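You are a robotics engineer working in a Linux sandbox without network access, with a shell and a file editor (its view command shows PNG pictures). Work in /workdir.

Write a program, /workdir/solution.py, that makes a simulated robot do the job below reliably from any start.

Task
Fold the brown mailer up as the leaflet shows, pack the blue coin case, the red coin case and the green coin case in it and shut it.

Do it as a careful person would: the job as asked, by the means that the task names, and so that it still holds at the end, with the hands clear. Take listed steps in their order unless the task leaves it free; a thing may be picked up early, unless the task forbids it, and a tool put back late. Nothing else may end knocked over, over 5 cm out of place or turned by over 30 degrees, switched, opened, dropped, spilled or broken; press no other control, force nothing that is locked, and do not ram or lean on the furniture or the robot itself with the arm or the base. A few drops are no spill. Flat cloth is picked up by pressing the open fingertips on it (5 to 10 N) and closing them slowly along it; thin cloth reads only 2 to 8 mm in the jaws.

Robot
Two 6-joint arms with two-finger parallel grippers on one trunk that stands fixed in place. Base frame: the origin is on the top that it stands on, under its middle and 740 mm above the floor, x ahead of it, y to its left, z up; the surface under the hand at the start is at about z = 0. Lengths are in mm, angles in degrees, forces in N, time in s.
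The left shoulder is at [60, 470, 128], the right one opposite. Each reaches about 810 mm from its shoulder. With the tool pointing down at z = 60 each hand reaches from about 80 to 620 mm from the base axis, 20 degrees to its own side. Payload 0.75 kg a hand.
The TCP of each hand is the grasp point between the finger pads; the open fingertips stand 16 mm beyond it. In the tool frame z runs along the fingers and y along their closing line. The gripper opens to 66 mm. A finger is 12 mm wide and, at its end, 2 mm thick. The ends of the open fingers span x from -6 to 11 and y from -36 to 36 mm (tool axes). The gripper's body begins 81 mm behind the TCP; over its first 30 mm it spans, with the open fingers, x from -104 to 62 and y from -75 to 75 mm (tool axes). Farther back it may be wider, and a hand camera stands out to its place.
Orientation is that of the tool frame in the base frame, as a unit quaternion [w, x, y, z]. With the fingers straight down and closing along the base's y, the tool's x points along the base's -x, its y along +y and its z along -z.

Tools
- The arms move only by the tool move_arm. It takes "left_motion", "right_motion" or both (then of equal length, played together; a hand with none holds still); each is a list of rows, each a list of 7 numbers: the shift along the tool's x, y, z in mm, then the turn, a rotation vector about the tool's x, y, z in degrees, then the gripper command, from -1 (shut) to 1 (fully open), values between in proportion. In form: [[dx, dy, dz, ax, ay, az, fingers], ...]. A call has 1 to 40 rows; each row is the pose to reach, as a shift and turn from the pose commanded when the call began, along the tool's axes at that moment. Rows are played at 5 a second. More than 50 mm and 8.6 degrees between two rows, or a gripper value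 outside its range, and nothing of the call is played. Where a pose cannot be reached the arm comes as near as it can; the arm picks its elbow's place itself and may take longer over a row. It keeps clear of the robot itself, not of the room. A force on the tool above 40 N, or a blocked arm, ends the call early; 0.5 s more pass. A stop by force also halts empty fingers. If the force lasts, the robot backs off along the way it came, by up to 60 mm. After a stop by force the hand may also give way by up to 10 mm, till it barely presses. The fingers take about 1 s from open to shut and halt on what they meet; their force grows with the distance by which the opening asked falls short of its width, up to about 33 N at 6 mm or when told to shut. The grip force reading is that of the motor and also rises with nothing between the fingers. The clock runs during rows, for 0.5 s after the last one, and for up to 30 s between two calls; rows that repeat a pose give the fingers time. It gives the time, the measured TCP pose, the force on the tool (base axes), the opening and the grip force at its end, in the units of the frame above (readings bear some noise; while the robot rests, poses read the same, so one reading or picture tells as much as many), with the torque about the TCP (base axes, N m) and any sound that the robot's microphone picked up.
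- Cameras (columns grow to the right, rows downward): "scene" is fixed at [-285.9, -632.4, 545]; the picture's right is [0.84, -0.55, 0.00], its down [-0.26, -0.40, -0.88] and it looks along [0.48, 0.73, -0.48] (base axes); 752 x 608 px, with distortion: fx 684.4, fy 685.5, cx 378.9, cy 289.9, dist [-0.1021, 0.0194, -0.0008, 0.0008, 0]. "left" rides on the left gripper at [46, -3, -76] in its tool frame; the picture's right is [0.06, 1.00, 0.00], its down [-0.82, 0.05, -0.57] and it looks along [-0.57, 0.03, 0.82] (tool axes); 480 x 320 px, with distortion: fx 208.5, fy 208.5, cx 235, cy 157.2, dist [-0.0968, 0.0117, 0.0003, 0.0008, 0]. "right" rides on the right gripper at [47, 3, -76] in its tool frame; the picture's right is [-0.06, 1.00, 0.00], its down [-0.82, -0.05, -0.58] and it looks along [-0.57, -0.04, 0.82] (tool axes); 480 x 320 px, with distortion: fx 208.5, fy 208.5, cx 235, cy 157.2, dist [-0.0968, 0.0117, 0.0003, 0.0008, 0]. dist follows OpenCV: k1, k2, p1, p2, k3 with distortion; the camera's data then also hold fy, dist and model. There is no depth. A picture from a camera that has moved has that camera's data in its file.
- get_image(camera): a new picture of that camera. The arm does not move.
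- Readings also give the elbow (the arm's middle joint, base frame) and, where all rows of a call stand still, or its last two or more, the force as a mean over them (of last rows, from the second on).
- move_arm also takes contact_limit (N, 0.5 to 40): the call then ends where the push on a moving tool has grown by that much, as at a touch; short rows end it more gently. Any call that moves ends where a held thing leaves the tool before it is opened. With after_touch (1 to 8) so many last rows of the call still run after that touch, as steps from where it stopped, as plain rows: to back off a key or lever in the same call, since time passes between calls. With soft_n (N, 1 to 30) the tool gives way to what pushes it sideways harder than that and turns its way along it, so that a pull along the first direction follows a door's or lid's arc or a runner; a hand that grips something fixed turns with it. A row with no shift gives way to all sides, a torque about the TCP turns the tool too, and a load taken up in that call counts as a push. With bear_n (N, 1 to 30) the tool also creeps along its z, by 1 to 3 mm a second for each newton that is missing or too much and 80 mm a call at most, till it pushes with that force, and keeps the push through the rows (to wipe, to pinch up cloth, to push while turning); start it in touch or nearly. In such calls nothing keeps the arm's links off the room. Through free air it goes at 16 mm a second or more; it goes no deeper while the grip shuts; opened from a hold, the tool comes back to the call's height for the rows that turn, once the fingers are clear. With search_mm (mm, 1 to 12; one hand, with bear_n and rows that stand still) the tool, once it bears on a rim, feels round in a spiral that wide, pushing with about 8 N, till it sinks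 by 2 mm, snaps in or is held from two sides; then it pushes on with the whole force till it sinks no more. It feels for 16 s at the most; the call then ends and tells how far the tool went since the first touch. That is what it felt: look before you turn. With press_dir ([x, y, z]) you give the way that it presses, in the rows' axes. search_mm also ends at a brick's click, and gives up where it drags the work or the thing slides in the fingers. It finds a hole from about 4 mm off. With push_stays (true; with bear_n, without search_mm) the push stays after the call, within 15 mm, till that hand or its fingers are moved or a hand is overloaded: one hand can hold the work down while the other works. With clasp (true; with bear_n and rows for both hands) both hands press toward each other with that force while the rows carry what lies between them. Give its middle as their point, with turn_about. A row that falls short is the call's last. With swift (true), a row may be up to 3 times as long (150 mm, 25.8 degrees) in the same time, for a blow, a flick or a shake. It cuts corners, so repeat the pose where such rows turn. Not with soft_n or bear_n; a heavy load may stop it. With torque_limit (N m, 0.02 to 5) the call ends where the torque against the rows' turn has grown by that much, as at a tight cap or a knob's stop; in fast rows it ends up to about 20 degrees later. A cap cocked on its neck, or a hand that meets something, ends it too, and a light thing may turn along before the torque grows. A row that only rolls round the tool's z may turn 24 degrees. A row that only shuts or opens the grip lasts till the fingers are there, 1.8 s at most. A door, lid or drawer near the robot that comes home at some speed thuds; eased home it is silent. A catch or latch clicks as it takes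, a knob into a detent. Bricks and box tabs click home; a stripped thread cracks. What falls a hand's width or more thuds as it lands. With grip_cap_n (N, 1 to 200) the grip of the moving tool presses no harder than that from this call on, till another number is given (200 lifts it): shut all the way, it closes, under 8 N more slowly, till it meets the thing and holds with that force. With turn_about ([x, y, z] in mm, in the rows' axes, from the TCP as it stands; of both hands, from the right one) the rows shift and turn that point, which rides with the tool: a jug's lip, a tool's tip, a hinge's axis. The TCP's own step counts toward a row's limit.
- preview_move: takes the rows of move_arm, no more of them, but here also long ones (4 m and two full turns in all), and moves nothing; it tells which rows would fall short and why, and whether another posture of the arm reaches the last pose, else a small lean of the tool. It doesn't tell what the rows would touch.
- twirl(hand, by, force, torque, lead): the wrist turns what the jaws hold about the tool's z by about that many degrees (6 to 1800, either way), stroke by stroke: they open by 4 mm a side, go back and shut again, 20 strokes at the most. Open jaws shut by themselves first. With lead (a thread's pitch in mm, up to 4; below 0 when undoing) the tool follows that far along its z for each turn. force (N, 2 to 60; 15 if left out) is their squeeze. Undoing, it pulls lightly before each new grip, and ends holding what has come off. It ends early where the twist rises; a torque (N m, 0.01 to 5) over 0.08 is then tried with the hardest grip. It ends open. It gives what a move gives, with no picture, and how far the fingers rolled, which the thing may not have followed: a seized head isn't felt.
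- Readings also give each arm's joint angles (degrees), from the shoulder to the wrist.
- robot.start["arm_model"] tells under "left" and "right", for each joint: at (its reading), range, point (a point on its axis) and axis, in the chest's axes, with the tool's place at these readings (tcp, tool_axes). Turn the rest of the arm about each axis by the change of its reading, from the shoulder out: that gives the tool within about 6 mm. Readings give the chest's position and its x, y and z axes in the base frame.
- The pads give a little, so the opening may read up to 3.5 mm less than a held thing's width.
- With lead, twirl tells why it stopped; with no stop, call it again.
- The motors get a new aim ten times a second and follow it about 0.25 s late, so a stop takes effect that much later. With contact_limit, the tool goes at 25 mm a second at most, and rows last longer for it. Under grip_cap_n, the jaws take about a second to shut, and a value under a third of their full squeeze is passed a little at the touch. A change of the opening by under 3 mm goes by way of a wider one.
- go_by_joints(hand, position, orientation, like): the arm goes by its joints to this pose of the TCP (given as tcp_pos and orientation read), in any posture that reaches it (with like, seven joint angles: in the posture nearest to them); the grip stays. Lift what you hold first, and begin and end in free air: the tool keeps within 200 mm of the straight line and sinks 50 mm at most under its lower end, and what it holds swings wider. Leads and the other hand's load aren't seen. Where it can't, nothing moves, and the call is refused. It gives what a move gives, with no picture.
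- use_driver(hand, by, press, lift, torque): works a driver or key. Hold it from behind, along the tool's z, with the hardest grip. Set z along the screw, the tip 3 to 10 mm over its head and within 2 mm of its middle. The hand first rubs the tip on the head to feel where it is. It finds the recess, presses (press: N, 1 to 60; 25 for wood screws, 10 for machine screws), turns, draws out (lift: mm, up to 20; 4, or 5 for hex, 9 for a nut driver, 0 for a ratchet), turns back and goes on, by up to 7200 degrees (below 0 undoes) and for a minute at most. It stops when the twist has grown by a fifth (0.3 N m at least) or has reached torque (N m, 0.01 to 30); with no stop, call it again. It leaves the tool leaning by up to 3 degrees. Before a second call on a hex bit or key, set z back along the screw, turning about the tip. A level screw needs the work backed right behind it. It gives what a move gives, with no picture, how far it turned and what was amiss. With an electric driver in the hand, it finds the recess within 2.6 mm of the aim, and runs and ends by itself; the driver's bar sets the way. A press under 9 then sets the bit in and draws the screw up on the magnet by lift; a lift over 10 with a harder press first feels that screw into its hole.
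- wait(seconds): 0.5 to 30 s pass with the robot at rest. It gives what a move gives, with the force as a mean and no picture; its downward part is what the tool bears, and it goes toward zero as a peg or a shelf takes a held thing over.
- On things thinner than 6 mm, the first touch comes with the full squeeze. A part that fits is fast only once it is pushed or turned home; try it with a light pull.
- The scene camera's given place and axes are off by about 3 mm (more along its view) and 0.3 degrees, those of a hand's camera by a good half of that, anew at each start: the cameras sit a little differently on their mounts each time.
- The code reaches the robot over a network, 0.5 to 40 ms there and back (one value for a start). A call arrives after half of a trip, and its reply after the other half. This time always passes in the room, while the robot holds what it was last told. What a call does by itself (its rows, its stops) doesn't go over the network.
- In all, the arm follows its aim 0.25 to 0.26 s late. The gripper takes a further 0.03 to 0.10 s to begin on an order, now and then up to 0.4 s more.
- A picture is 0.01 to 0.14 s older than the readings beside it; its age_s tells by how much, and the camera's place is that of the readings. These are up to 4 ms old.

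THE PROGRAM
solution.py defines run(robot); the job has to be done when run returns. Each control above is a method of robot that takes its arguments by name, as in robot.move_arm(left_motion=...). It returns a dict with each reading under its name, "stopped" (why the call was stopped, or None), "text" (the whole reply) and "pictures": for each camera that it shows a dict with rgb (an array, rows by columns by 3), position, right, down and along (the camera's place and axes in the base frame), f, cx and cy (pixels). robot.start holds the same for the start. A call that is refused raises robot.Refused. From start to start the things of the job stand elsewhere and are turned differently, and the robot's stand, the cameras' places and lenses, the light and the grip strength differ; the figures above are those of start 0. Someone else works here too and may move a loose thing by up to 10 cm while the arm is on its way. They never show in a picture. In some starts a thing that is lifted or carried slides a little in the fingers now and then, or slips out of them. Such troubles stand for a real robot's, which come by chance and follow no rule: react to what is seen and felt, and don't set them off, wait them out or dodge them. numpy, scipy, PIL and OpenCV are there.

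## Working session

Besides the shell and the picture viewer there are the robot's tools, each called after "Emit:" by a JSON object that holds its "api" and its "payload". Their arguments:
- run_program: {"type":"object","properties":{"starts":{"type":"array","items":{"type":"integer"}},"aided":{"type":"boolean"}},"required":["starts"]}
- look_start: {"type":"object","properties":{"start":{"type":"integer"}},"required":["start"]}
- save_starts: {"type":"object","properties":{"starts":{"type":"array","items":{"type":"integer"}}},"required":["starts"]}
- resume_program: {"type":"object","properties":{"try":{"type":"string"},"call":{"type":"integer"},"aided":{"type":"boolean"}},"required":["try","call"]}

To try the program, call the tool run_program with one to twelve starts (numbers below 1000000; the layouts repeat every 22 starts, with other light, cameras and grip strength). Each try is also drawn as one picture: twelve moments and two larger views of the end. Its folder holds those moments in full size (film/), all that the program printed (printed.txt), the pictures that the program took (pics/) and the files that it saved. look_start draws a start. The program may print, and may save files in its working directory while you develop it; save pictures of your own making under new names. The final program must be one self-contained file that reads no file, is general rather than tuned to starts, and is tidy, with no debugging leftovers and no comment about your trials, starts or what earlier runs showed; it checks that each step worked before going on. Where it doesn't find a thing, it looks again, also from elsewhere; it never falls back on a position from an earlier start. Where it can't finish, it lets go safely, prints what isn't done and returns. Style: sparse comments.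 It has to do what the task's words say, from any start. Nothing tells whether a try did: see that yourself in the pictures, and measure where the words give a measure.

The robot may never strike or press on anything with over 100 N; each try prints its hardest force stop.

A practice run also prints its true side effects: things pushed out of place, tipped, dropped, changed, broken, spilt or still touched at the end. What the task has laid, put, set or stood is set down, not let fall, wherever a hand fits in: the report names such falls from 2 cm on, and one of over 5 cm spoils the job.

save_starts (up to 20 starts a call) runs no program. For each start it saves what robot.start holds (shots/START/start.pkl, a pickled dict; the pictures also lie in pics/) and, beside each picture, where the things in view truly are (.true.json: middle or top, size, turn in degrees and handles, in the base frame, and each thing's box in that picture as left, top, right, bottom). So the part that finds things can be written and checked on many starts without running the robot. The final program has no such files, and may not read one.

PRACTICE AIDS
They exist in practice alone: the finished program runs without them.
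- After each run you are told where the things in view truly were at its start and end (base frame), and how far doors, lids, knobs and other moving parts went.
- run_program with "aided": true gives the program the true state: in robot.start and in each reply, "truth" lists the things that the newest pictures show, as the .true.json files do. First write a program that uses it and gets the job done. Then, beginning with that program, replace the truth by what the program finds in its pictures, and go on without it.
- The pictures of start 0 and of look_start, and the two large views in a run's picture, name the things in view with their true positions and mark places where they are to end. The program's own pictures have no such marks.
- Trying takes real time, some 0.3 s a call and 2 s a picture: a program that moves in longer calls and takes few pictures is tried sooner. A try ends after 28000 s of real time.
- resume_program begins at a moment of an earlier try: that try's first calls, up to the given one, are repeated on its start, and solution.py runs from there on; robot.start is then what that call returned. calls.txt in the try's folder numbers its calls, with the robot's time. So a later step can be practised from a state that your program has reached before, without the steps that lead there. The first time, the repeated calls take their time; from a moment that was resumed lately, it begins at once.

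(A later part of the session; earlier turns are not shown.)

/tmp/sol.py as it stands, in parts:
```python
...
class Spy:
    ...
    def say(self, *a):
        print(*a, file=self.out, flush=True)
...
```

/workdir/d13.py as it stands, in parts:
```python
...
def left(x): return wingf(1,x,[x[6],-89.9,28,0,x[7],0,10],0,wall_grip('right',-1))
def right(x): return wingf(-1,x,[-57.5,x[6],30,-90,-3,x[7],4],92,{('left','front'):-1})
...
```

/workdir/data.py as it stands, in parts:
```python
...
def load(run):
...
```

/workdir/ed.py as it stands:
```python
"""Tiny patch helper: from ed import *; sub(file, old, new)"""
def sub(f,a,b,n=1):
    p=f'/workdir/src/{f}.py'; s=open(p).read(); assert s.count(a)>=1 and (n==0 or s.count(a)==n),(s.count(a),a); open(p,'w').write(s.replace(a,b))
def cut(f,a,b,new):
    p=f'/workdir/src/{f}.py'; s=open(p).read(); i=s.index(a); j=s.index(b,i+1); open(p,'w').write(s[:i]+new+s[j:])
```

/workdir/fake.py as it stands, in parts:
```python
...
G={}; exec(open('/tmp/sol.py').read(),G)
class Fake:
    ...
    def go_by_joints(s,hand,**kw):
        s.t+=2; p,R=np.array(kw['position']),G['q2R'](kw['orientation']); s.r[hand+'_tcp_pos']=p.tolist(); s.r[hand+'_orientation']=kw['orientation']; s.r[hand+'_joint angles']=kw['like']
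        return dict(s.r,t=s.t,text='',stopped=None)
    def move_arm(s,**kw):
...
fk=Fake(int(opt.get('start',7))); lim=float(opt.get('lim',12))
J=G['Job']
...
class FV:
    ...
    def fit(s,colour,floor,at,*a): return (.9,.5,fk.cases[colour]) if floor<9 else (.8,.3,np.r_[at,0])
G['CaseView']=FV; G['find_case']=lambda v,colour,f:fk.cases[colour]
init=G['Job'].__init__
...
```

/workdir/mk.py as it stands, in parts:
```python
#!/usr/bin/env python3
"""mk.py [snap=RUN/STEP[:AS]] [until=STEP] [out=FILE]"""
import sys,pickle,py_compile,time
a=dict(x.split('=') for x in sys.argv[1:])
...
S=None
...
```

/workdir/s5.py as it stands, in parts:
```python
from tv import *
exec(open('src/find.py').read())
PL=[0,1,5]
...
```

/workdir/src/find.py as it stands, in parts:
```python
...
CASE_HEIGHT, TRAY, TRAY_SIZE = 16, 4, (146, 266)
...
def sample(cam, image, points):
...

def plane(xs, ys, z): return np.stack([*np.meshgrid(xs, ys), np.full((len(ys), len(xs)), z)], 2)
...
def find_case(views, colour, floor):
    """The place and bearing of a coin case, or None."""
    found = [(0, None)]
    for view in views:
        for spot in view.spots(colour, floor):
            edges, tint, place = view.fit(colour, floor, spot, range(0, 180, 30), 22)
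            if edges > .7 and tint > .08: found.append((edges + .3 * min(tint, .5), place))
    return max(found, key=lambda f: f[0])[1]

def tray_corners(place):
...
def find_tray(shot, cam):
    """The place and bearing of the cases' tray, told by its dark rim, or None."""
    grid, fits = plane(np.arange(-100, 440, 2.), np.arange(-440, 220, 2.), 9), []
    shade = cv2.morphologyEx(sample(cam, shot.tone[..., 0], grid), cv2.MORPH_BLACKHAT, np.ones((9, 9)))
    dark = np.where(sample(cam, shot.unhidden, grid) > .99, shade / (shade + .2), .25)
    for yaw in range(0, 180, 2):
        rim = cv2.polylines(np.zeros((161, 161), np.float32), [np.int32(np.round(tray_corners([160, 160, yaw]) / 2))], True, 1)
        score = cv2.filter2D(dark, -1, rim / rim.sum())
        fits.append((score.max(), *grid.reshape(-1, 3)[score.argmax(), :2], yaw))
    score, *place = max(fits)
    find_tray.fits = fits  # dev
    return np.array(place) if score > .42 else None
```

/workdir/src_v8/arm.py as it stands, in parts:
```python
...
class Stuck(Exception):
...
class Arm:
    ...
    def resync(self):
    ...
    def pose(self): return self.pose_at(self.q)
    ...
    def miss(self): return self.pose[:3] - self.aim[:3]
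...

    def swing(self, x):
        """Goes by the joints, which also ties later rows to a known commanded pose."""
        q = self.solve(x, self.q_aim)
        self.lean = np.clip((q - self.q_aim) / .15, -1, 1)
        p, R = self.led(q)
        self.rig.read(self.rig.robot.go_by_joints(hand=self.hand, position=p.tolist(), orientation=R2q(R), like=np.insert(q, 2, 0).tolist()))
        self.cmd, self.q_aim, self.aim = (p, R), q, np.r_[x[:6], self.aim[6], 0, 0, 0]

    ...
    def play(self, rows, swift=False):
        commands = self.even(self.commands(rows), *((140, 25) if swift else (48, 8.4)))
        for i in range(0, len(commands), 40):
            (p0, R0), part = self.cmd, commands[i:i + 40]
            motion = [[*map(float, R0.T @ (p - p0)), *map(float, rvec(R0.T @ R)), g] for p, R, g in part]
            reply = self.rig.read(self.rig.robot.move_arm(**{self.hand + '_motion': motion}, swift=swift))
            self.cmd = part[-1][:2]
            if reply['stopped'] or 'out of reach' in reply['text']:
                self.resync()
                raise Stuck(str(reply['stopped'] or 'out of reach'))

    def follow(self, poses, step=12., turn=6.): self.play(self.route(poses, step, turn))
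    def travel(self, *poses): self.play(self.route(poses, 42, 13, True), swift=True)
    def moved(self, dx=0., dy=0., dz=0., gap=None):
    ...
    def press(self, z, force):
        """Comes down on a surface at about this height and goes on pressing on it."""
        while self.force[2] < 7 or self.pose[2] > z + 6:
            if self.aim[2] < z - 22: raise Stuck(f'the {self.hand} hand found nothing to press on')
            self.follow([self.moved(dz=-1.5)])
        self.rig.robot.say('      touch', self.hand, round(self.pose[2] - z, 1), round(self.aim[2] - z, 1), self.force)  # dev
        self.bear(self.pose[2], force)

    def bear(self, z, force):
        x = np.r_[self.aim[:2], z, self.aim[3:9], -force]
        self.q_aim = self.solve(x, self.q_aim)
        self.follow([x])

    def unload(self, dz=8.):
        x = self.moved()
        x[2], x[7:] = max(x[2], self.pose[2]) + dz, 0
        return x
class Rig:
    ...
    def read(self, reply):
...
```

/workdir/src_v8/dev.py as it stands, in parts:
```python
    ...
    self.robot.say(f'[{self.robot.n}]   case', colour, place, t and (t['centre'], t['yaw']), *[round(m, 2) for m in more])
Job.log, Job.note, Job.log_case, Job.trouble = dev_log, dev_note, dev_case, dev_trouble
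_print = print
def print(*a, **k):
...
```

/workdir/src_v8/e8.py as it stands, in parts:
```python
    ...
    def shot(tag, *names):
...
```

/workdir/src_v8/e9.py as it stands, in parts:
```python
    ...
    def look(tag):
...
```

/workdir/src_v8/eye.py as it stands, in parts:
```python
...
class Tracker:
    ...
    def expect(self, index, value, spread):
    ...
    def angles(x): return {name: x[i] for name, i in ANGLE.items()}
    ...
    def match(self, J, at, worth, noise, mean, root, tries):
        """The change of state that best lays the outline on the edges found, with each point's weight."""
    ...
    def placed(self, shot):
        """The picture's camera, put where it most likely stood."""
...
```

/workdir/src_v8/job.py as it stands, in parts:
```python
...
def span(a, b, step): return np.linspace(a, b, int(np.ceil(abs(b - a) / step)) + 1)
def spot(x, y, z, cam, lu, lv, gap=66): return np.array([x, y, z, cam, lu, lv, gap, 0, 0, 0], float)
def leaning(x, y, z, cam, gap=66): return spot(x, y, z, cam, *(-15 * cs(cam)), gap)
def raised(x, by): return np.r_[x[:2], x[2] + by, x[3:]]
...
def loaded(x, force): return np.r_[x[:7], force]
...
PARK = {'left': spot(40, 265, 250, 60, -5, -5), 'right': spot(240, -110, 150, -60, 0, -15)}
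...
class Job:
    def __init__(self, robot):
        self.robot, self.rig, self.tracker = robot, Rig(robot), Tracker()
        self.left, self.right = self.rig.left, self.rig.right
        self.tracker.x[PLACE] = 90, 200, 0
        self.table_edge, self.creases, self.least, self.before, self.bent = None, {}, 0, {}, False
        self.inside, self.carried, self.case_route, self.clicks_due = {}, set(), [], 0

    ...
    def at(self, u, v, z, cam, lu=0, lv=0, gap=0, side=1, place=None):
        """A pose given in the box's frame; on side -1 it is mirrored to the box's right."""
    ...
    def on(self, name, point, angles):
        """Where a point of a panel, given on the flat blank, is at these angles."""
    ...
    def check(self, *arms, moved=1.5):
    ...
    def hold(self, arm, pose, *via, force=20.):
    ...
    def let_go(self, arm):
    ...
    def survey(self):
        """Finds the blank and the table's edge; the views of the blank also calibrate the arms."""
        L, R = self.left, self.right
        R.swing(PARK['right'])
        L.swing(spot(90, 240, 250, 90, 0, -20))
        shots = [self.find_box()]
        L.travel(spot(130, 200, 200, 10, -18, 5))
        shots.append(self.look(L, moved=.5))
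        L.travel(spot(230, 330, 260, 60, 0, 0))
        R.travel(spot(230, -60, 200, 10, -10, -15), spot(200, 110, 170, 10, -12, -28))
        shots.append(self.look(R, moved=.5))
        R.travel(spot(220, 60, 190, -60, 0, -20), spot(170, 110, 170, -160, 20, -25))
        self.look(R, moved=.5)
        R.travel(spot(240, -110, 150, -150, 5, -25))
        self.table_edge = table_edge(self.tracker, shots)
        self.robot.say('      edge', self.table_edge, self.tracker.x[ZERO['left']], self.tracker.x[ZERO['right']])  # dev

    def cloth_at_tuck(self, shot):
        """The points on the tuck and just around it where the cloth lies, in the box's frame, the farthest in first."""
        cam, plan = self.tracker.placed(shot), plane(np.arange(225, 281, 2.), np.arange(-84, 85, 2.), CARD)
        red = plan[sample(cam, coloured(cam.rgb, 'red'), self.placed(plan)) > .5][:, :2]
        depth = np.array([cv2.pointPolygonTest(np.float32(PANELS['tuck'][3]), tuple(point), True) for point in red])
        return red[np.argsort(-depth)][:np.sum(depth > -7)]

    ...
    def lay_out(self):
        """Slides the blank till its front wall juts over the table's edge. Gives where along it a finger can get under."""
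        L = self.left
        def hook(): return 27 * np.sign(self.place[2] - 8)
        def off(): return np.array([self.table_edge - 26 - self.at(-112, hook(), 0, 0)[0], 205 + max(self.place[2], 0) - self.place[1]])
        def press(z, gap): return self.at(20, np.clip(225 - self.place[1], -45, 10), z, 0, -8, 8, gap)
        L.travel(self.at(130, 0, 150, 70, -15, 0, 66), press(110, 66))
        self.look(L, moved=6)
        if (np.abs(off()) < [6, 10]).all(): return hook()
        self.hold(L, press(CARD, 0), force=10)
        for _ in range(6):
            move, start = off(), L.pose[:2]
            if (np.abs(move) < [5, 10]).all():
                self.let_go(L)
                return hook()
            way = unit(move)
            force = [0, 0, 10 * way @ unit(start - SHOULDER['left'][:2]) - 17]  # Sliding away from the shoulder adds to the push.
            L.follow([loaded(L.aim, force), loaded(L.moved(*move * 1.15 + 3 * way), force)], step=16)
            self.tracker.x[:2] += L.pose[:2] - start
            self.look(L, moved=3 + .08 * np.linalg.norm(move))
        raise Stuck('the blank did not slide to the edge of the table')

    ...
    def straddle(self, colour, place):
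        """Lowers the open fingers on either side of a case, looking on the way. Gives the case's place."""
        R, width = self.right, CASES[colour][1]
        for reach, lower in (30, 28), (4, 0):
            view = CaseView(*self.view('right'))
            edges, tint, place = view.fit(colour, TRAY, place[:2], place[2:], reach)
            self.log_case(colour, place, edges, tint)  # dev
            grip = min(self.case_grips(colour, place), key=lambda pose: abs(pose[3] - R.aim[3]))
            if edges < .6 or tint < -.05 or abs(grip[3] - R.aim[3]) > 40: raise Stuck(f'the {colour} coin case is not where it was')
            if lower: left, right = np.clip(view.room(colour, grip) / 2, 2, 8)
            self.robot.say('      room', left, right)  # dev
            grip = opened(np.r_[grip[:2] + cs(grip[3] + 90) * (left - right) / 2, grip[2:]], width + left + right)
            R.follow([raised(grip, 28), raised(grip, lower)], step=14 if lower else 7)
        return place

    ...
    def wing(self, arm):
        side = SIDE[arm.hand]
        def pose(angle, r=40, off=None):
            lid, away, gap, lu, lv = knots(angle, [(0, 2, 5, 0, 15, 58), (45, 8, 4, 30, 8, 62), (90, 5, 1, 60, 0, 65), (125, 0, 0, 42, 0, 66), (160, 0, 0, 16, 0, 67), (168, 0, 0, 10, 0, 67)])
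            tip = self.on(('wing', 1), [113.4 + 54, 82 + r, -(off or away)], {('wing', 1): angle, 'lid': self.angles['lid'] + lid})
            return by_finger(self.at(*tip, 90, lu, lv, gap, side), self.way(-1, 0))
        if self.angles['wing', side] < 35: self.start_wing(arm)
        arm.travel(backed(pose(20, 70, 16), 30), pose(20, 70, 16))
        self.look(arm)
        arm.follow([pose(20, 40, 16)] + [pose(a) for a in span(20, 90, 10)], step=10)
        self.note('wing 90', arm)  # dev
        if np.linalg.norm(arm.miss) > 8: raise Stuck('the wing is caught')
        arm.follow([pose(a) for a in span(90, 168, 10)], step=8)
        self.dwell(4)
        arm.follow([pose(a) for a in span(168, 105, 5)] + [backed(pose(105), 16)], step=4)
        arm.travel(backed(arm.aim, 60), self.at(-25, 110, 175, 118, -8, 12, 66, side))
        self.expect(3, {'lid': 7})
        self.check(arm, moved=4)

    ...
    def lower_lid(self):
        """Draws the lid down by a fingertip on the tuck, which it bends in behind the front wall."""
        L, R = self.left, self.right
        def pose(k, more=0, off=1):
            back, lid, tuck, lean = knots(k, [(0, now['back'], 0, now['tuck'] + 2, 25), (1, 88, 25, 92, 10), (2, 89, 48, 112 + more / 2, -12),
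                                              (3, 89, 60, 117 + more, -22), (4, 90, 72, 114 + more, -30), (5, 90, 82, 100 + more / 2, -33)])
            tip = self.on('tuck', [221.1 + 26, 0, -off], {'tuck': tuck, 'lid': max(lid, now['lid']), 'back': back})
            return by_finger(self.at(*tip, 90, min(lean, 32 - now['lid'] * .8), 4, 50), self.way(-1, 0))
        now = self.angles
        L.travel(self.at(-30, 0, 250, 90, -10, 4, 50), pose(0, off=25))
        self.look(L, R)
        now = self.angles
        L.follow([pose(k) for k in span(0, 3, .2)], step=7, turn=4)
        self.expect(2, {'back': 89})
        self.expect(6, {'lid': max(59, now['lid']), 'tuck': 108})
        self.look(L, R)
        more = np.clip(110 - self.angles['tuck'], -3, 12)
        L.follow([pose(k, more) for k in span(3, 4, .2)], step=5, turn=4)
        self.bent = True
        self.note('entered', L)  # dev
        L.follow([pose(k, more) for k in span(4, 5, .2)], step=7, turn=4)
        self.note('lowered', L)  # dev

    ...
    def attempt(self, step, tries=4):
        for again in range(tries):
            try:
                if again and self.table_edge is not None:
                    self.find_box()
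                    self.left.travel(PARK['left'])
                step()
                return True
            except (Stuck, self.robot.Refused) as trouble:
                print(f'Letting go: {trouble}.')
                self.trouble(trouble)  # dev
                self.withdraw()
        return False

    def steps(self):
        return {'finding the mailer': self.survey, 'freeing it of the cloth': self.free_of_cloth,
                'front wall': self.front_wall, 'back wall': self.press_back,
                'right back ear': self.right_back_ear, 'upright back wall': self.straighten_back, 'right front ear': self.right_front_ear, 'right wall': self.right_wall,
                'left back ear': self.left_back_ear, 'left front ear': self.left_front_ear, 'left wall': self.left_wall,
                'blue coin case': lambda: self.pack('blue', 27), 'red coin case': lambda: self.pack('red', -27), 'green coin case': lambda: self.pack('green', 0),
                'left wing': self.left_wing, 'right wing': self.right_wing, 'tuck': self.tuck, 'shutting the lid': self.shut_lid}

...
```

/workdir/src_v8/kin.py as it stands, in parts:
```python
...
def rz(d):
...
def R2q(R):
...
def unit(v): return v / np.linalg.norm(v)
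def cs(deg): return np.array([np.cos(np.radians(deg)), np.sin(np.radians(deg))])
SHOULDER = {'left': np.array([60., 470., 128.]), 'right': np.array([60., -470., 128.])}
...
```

```bash
cd /workdir && python3 - <<'E'
import pickle,glob,re,numpy as np,collections
M=collections.defaultdict(list); P=collections.defaultdict(list); C=[]
for d in sorted(glob.glob('runs/070*')+glob.glob('runs/06[56]*')):
    L=open(d+'/notes.txt').read().split('\n')
    for i,l in enumerate(L):
        m=re.match(r'\[\d+\] check<(\S+) .*q=\S+\s+(.*)',l)
        if m and len(m[2].split())==3:
            s=list(map(int,m[2].split())); M[m[1].split('<')[-1]].append(s[0]-max(s[1:]))
        m=re.match(r'\[\d+\]   case \w+ \[(.*?)\] \(\[(.*?)\], .*\) (\S+) (\S+)$',l)
        if m:
            e=np.array(m[1].split(),float)[:2]-np.array(m[2].split(','),float)[:2]; C.append((float(m[3]),float(m[4]),round(float(np.hypot(*e)))))
for k,v in M.items(): print(k,sorted(v)[:12])
print('good',sorted(c for c in C if c[2]<14)[:8]); print('moved',sorted((c for c in C if c[2]>=14),reverse=True))
for d in sorted(glob.glob('runs/070*')):
    log=pickle.load(open(d+'/log.pkl','rb'))
    for i in range(2,len(log)-1):
        for h in ('left','right'):
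            a,b=log[i-1],log[i]
            if all(x[0]=='move_arm' and h+'_motion' in x[1] for x in (a,b)) and len(a[1][h+'_motion'])==1 and a[2][h+'_ft_force'][2]>=7 and a[2][h+'_tcp_pos'][2]<28 and not(len(b[1][h+'_motion'])==1 and np.linalg.norm(b[1][h+'_motion'][0][:3])<2.5):
                P[h].append((round(a[2][h+'_ft_force'][2]),round(b[2][h+'_ft_force'][2])))
print(dict(P))
E
```

```text
front_wall [-4, 3, 4, 7, 7, 7, 8, 9, 9, 10, 10, 10]
press_back [-2, -2, -1, -1, -1, 0, 1, 1, 2, 6, 6, 8]
right_back_ear [2, 3, 3, 3, 4, 4, 4, 4, 5, 5, 5, 5]
straighten_back [-5, -3, -2, -2, -1, -1, -1, 0, 0, 0, 1, 2]
right_front_ear [1, 1, 1, 2, 2, 2, 3, 3, 3, 3, 3, 3]
right_wall [7, 7, 9, 9, 11, 11, 12, 13, 13, 13, 13, 14]
left_back_ear [1, 2, 3, 3, 3, 3, 4, 4, 4, 4, 4, 4]
left_front_ear [-1, 1, 1, 1, 1, 1, 1, 2, 2, 2, 2, 2]
left_wall [8, 9, 10, 11, 12, 12, 12, 12, 12, 13, 13, 13]
left_wing [1, 2, 2, 3, 3, 3, 3, 3, 3, 3, 4, 4]
right_wing [-16, -5, -5, -3, -3, -3, -2, 1, 1, 2, 3, 3]
tuck [-1, -1, 0, 0, 0, 0, 0, 0, 0, 1, 1, 1]
shut_lid [-22, -20, -19, -12, 11, 13, 13, 14, 14, 14, 15, 15]
good [(0.59, 0.44, 1), (0.62, 0.31, 4), (0.64, 0.31, 13), (0.64, 0.37, 7), (0.69, 0.55, 3), (0.73, 0.41, 2), (0.73, 0.44, 2), (0.75, 0.34, 5)]
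moved [(0.69, 0.06, 21), (0.66, 0.32, 22), (0.27, -0.04, 31), (0.23, 0.13, 28), (0.11, -0.07, 53), (0.09, 0.0, 92), (0.07, -0.17, 59), (0.05, 0.0, 87), (0.02, 0.0, 82)]
{'left': [(8, 10), (9, 9), (9, 9), (8, 11), (11, 14), (11, 15), (15, 6), (8, 20), (20, 12), (12, 14), (14, 10), (9, 16), (10, 13), (13, 16), (12, 18), (18, 13), (8, 14), (8, 12), (12, 7), (10, 14), (14, 8), (11, 15), (15, 23), (12, 20), (20, 5), (14, 16), (16, 16), (8, 10), (16, 15), (15, 11), (13, 13), (13, 17), (8, 12), (12, 11), (9, 9), (9, 14), (14, 12), (10, 14), (14, 12), (8, 16), (16, 9), (10, 17), (17, 10), (14, 19), (19, 10), (8, 27), (27, 15), (14, 21), (21, 14), (7, 10), (11, 10), (10, 14), (14, 15), (11, 13), (13, 14), (13, 19), (19, 11), (12, 23), (23, 13)], 'right': [(10, 20), (20, 16), (9, 16), (12, 16), (8, 15), (9, 16), (10, 21), (21, 9), (7, 14), (8, 14), (9, 22), (22, 24), (7, 14), (9, 15), (8, 15), (7, 13), (7, 1), (7, 14), (10, 15), (10, 19), (19, 16), (7, 14), (10, 16), (12, 19), (19, 17), (13, 5), (7, 14), (11, 14), (10, 15), (8, 14), (8, 14), (8, 14), (7, 14), (8, 16), (16, 12), (8, 20), (20, 7), (18, 9), (7, 15), (9, 16), (7, 14), (8, 13)]}
```

```bash
cd /workdir && cat > p8.py <<'E'
from ed import *
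# arm
sub('arm',"""        self.rig.read(self.rig.robot.go_by_joints(hand=self.hand, position=p.tolist(), orientation=R2q(R), like=np.insert(q, 2, 0).tolist()))
""","""        self.heed(self.rig.robot.go_by_joints(hand=self.hand, position=p.tolist(), orientation=R2q(R), like=np.insert(q, 2, 0).tolist()))
""")
sub('arm',"""            reply = self.rig.read(self.rig.robot.move_arm(**{self.hand + '_motion': motion}, swift=swift))
            self.cmd = part[-1][:2]
            if reply['stopped'] or 'out of reach' in reply['text']:
                self.resync()
                raise Stuck(str(reply['stopped'] or 'out of reach'))
""","""            self.heed(self.rig.robot.move_arm(**{self.hand + '_motion': motion}, swift=swift))
            self.cmd = part[-1][:2]
""")
sub('arm',"""    def swing(self, x):""","""    def heed(self, reply):
        self.rig.read(reply)
        if reply['stopped'] or 'out of reach' in reply['text']:
            self.resync()
            raise Stuck(str(reply['stopped'] or 'out of reach'))

    def swing(self, x):""")
sub('arm',"""        self.bear(self.pose[2], force)
""","""        self.bear(self.pose[2], force)
        for _ in range(4):
            if self.force[2] < force / 2: self.follow([self.moved(dz=-2)])

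    def drag(self, move):
        \"\"\"Slides what the hand presses on. Sliding away from the shoulder adds to the push.\"\"\"
        way = unit(move)
        force = [0, 0, 10 * way @ unit(self.pose[:2] - SHOULDER[self.hand][:2]) - 17]
        self.follow([np.r_[self.aim[:7], force], np.r_[self.moved(*move * 1.15 + 3 * way)[:7], force]], step=16)
""")
sub('job',"""            way = unit(move)
            force = [0, 0, 10 * way @ unit(start - SHOULDER['left'][:2]) - 17]  # Sliding away from the shoulder adds to the push.
            L.follow([loaded(L.aim, force), loaded(L.moved(*move * 1.15 + 3 * way), force)], step=16)
""","""            L.drag(move)
""")
sub('job',"""        R.swing(PARK['right'])
        L.swing(spot(90, 240, 250, 90, 0, -20))
""","""        L.swing(spot(90, 240, 250, 90, 0, -20))
        R.swing(PARK['right'])
""")
sub('job',"""        R.travel(spot(240, -110, 150, -150, 5, -25))
        self.table_edge = table_edge""","""        R.travel(spot(240, -30, 160, -110, 5, -20))
        self.table_edge = table_edge""")
# tray
sub('job',"""    def cloth_at_tuck(self, shot):""","""    def seek_tray(self):
        for y in -70, -200, 20:
            self.right.travel(spot(290, y, 160, 10, 5, 0))
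            view = self.view('right')
            place = find_tray(*view)
            self.log_tray(place)  # dev
            if place is not None: return place, bare_spot(*view, place)
        raise Stuck('the tray was not found')

    def slide_tray(self, goal, seen):
        R = self.right
        for _ in range(4):
            place, bare = seen or self.seek_tray()
            move, seen = goal - place[:2], None
            if np.hypot(*move) < 12: return
            press = leaning(*bare, TRAY, 0, 0)
            self.hold(R, press, raised(press, 45), force=10)
            R.drag(move * .92)
            self.note('tray dragged')  # dev
            self.let_go(R)
            R.travel(R.moved(dz=50))
        raise Stuck('the tray did not slide')

    def make_room(self):
        \"\"\"Slides the cases' tray aside where it reaches into the room that the folding needs.\"\"\"
        seen = self.seek_tray()
        place = seen[0]
        excess = tray_corners(place)[:, 1].max() + 35
        if excess > 22:
            if self.tray_home is None: self.tray_home = place
            self.slide_tray(place[:2] - [0, excess], seen)
        self.right.travel(spot(240, -110, 150, -150, 5, -25))

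    def put_tray_back(self):
        R = self.right
        if self.tray_home is None: return
        corners = self.placed(np.array([[u, -94, 0] for u in (-57, 57)]))
        short = tray_corners(self.tray_home)[:, 1].max() + 12 - corners[:, 1].min()
        def push(v, z): return self.at(0, v, z, -90, 0, -25, 60)
        R.travel(R.moved(dz=70), push(-135, 130))
        if short > 0:
            R.travel(push(-120, 28))
            R.follow([push(short / cs(self.place[2])[0] - 91, 28)], step=10)
            self.tracker.x[:2] += self.way(0, short / cs(self.place[2])[0])[:2]
            R.travel(push(-115, 35), push(-135, 130))
            self.check(R, moved=5)
        self.slide_tray(self.tray_home[:2], None)

    def cloth_at_tuck(self, shot):""")
sub('job',"self.table_edge, self.creases, self.least, self.before, self.bent = None, {}, 0, {}, False","self.table_edge, self.tray_home, self.again = None, None, 0\n        self.creases, self.least, self.before, self.bent = {}, 0, {}, False")
sub('job',"""        for again in range(tries):
            try:
                if again and self""","""        for self.again in range(tries):
            try:
                if self.again and self""")
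sub('job',"{'finding the mailer': self.survey, ","{'finding the mailer': self.survey, 'making room': self.make_room, ")
sub('job',"'shutting the lid': self.shut_lid}","'shutting the lid': self.shut_lid,\n                'putting the tray back': self.put_tray_back}")
open('src/find.py','a').write('''
def bare_spot(shot, cam, place):
    """A spot on the tray's floor near its middle that no case is close to."""
    plan = plane(np.arange(-70, 71, 2.), np.arange(-130, 131, 2.), TRAY + 8)
    grid = plan @ rz(place[2]).T + [*place[:2], 0]
    tone, seen = sample(cam, shot.tone, grid), sample(cam, shot.unhidden, grid) > .99
    bare = seen & (np.linalg.norm(tone - np.median(tone[seen], 0), axis=2) < .3)
    room = 2 * cv2.distanceTransform(np.pad(np.uint8(bare), 1), cv2.DIST_L2, 3)[1:-1, 1:-1]
    return grid.reshape(-1, 3)[np.argmax(np.minimum(room, 24) - .08 * np.linalg.norm(plan, axis=2)), :2]
''')
sub('find',"score > .42","score > .45")
sub('find',"            if edges > .7 and tint > .08: found","            on_cloth = place[0] > 350 and place[1] > 0\n            if edges > .7 and tint > .08 and not on_cloth: found")
sub('job',"if edges < .6 or tint < -.05","if edges < .55 or tint < -.05")
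# wings
sub('job',"def pose(angle, r=40, off=None):","def pose(angle, r=31, off=None):")
sub('job',"arm.follow([pose(20, 40, 16)] + [","arm.follow([pose(20, off=16)] + [")
sub('job',"self.at(-25, 110, 175, 118, -8, 12, 66, side))","self.at(-20, 105, 175, 142, -8, 10, 66, side))")
# lid
sub('job',"""(1, 88, 25, 92, 10), (2, 89, 48, 112 + more / 2, -12),
                                              (3, 89, 60, 117 + more, -22), (4, 90, 72, 114 + more, -30), (5, 90, 82, 100 + more / 2, -33)])""",
"""(1, 88, 25, 96, 10), (2, 89, 46, 126 + more, -12),
                                              (3, 89, 58, 131 + more, -22), (4, 90, 71, 126 + more, -30), (5, 90, 82, 105 + more / 2, -33)])""")
sub('job',"""        L.follow([pose(k) for k in span(0, 3, .2)], step=7, turn=4)
        self.expect(2, {'back': 89})
        self.expect(6, {'lid': max(59, now['lid']), 'tuck': 108})
        self.look(L, R)
        more = np.clip(110 - self.angles['tuck'], -3, 12)
        L.follow([pose(k, more) for k in span(3, 4, .2)], step=5, turn=4)
        self.bent = True
        self.note('entered', L)  # dev
""","""        more = 5 * min(self.again, 2)
        L.follow([pose(k, more) for k in span(0, 2.4, .2)], step=7, turn=4)
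        self.expect(2, {'back': 89})
        self.expect(6, {'lid': max(54, now['lid']), 'tuck': 106})
        self.look(L, R)
        more += np.clip(110 - self.angles['tuck'], 0, 10)
        L.follow([pose(k, more) for k in span(2.4, 3.2, .2)], step=5, turn=4)  # dev
        self.note('entering', L)  # dev
        L.follow([pose(k, more) for k in span(3.2, 4, .2)], step=5, turn=4)
        self.bent = True
        self.note('entered', L)  # dev
        if L.miss[2] > 5.5: raise Stuck('the tuck has met the front wall')
""")
sub('dev',"Job.log, Job.note,","""def dev_tray(self, place):
    t = self.robot.seen.get('grey goods tray'); self.robot.seen = {}
    self.robot.say(f'[{self.robot.n}]   tray', place, t and (t['centre'], t['yaw']), round(float(max(find_tray.fits)[0]), 2))
Job.log_tray = dev_tray
Job.log, Job.note,""")
E
python3 p8.py && python3 - <<'E'
s=open('/workdir/fake.py').read()
s=s.replace("G['CaseView']=FV;","""def f_tray(*a):
    if not hasattr(fk,'tray'): fk.tray=fk.cases['red']+[0,0,5]
    return fk.tray.copy()
G['find_tray']=f_tray; G['bare_spot']=lambda s,c,p:p[:2]+[45,-40]; J.log_tray=lambda *a:None
drag=G['Arm'].drag
def drag2(self,move):
    drag(self,move)
    if self.hand=='right':
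        for p in (fk.tray,*fk.cases.values()): p[:2]+=move/.92
G['Arm'].drag=drag2
G['CaseView']=FV;""")
open('/workdir/fake.py','w').write(s)
E
timeout 500 python3 fake.py start=20 lim=5 2>&1 | cut -c1-200 | grep -i "tray\|room\|wing\|lid\|error\|gave\|end\|survey\|trouble\|Traceback" | tail -40
```

```text
  t=153 press_back<attempt  n=16 L:tuck/motor=-23@9 L:tuck/rail=-15@10 L:lid/g1=-14@8 L:lid/g-1=-11@7 L:lid/rail=-10@11
  t=163 press_back<attempt  n=12 L:tuck/motor=-22@5 L:tuck/rail=-14@7 L:lid/g-1=-13@7 L:lid/g1=-13@6 L:lid/rail=-10@2 L:lid/cam=-6@5
  t=187 ear<right_back_ear<attempt  n=21 R:wingR/rail=5@11
  t=212 ear<right_front_ear<attempt  n=16 R:wingR/rail=4@14
  t=218 ear<right_front_ear<attempt  n=6 R:wingR/rail=4@0
  t=395 start_wing<wing<left_wing<attempt swift n=4 L:wingL/f1=-0@0
  t=400 wing<left_wing<attempt  n=5 L:wingL/g-1=-10@3
  t=406 wing<left_wing<attempt  n=11 L:wingL/g-1=-10@1
  t=408 wing<left_wing<attempt swift n=10 L:wingL/f-1=-5@0
  t=433 start_wing<wing<right_wing<attempt swift n=4 R:wingR/f-1=2@0
  t=439 wing<right_wing<attempt  n=5 R:wingR/g1=-10@3
  t=445 wing<right_wing<attempt  n=11 R:wingR/g1=-10@1
  t=447 wing<right_wing<attempt swift n=10 R:wingR/f1=-5@0
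  t=480 lower_lid<shut_lid<attempt  n=18 L:tuck/g1=-14@16
  t=489 shut_lid<attempt  n=5 L:tuck/g1=5@1
  t=498 shut_lid<attempt swift n=4 L:lid/f1=-4@0
  t=506 put_tray_back<attempt swift n=12 hands/big=-24@10 hands/rail=-1@8
  t=509 put_tray_back<attempt swift n=5 hands/big=-20@0
  t=510 put_tray_back<attempt  n=11 hands/big=-26@8 hands/f1=-5@5
  t=513 put_tray_back<attempt swift n=5 hands/motor=-29@3 hands/big=-20@0 links=-7@1 R:outerR/f-1=5@0
  t=514 seek_tray<slide_tray<put_tray_back<attempt swift n=12 hands/big=-24@4 hands/motor=-24@0
== end 302 529.0000000000006
```

```bash
cd /workdir && python3 - <<'E'
from ed import *
sub('job',"""        raise Stuck('the tray was not found')

    def slide_tray(self, goal, seen):
        R = self.right
        for _ in range(4):
            place, bare = seen or self.seek_tray()
            move, seen = goal - place[:2], None
""","""        return None, None

    def slide_tray(self, goal, seen=None):
        R = self.right
        for _ in range(4):
            place, bare = seen or self.seek_tray()
            if place is None: raise Stuck('the tray was not found')
            move, seen = goal - place[:2], None
""")
sub('job',"""        seen = self.seek_tray()
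        place = seen[0]
        excess = tray_corners(place)[:, 1].max() + 35
""","""        place, bare = self.seek_tray()
        excess = 0 if place is None else tray_corners(place)[:, 1].max() + 35
""")
sub('job',"self.slide_tray(place[:2] - [0, excess], seen)","self.slide_tray(place[:2] - [0, excess], (place, bare))")
sub('job',"self.slide_tray(self.tray_home[:2], None)","self.slide_tray(self.tray_home[:2])")
sub('job',"""        short = tray_corners(self.tray_home)[:, 1].max() + 12 - corners[:, 1].min()
""","""        short = (tray_corners(self.tray_home)[:, 1].max() + 12 - corners[:, 1].min()) / cs(self.place[2])[0]
""")
sub('job',"""        R.travel(R.moved(dz=70), push(-135, 130))
""","""        self.left.travel(self.left.moved(dz=30), PARK['left'])
        R.travel(R.moved(dz=70), push(-135, 130))
""")
sub('job',"short / cs(self.place[2])[0] - 91","short - 91")
sub('job',"self.way(0, short / cs(self.place[2])[0])[:2]","self.way(0, short)[:2]")
sub('job',"""    def put_tray_back(self):
""","""    def put_tray_back(self):
        \"\"\"Pushes the shut mailer off the place where the tray stood, and slides the tray there.\"\"\"
""")
E
timeout 500 python3 fake.py start=20 lim=8 2>&1 | cut -c1-200 | grep -i "tray\|room\|error\|gave\|end\|survey\|trouble\|Traceback" | tail -40; ./mk.py; cat sm.sh
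```

```text
  t=515 put_tray_back<attempt swift n=5 R:outerR/f-1=5@0 R:topR/f-1=6@0 R:back earR/f-1=8@0
== end 303 531.1000000000007
11:55:05
#!/bin/bash
for d in runs/$1_*; do echo "$d: $(grep -c TROUBLE $d/notes.txt) troubles; $(grep -o 'blue\[[^]]*\]' $d/notes.txt | tail -1) $(grep -o 'red\[[^]]*\]' $d/notes.txt | tail -1) $(grep -o 'green\[[^]]*\]' $d/notes.txt | tail -1); clicks $(grep -o click $d/notes.txt | wc -l); weak $(grep -c weak $d/notes.txt); $(grep '   #' $d/notes.txt | grep -v click | cut -c1-110 | head -3 | tr '\n' '|')"; done
```

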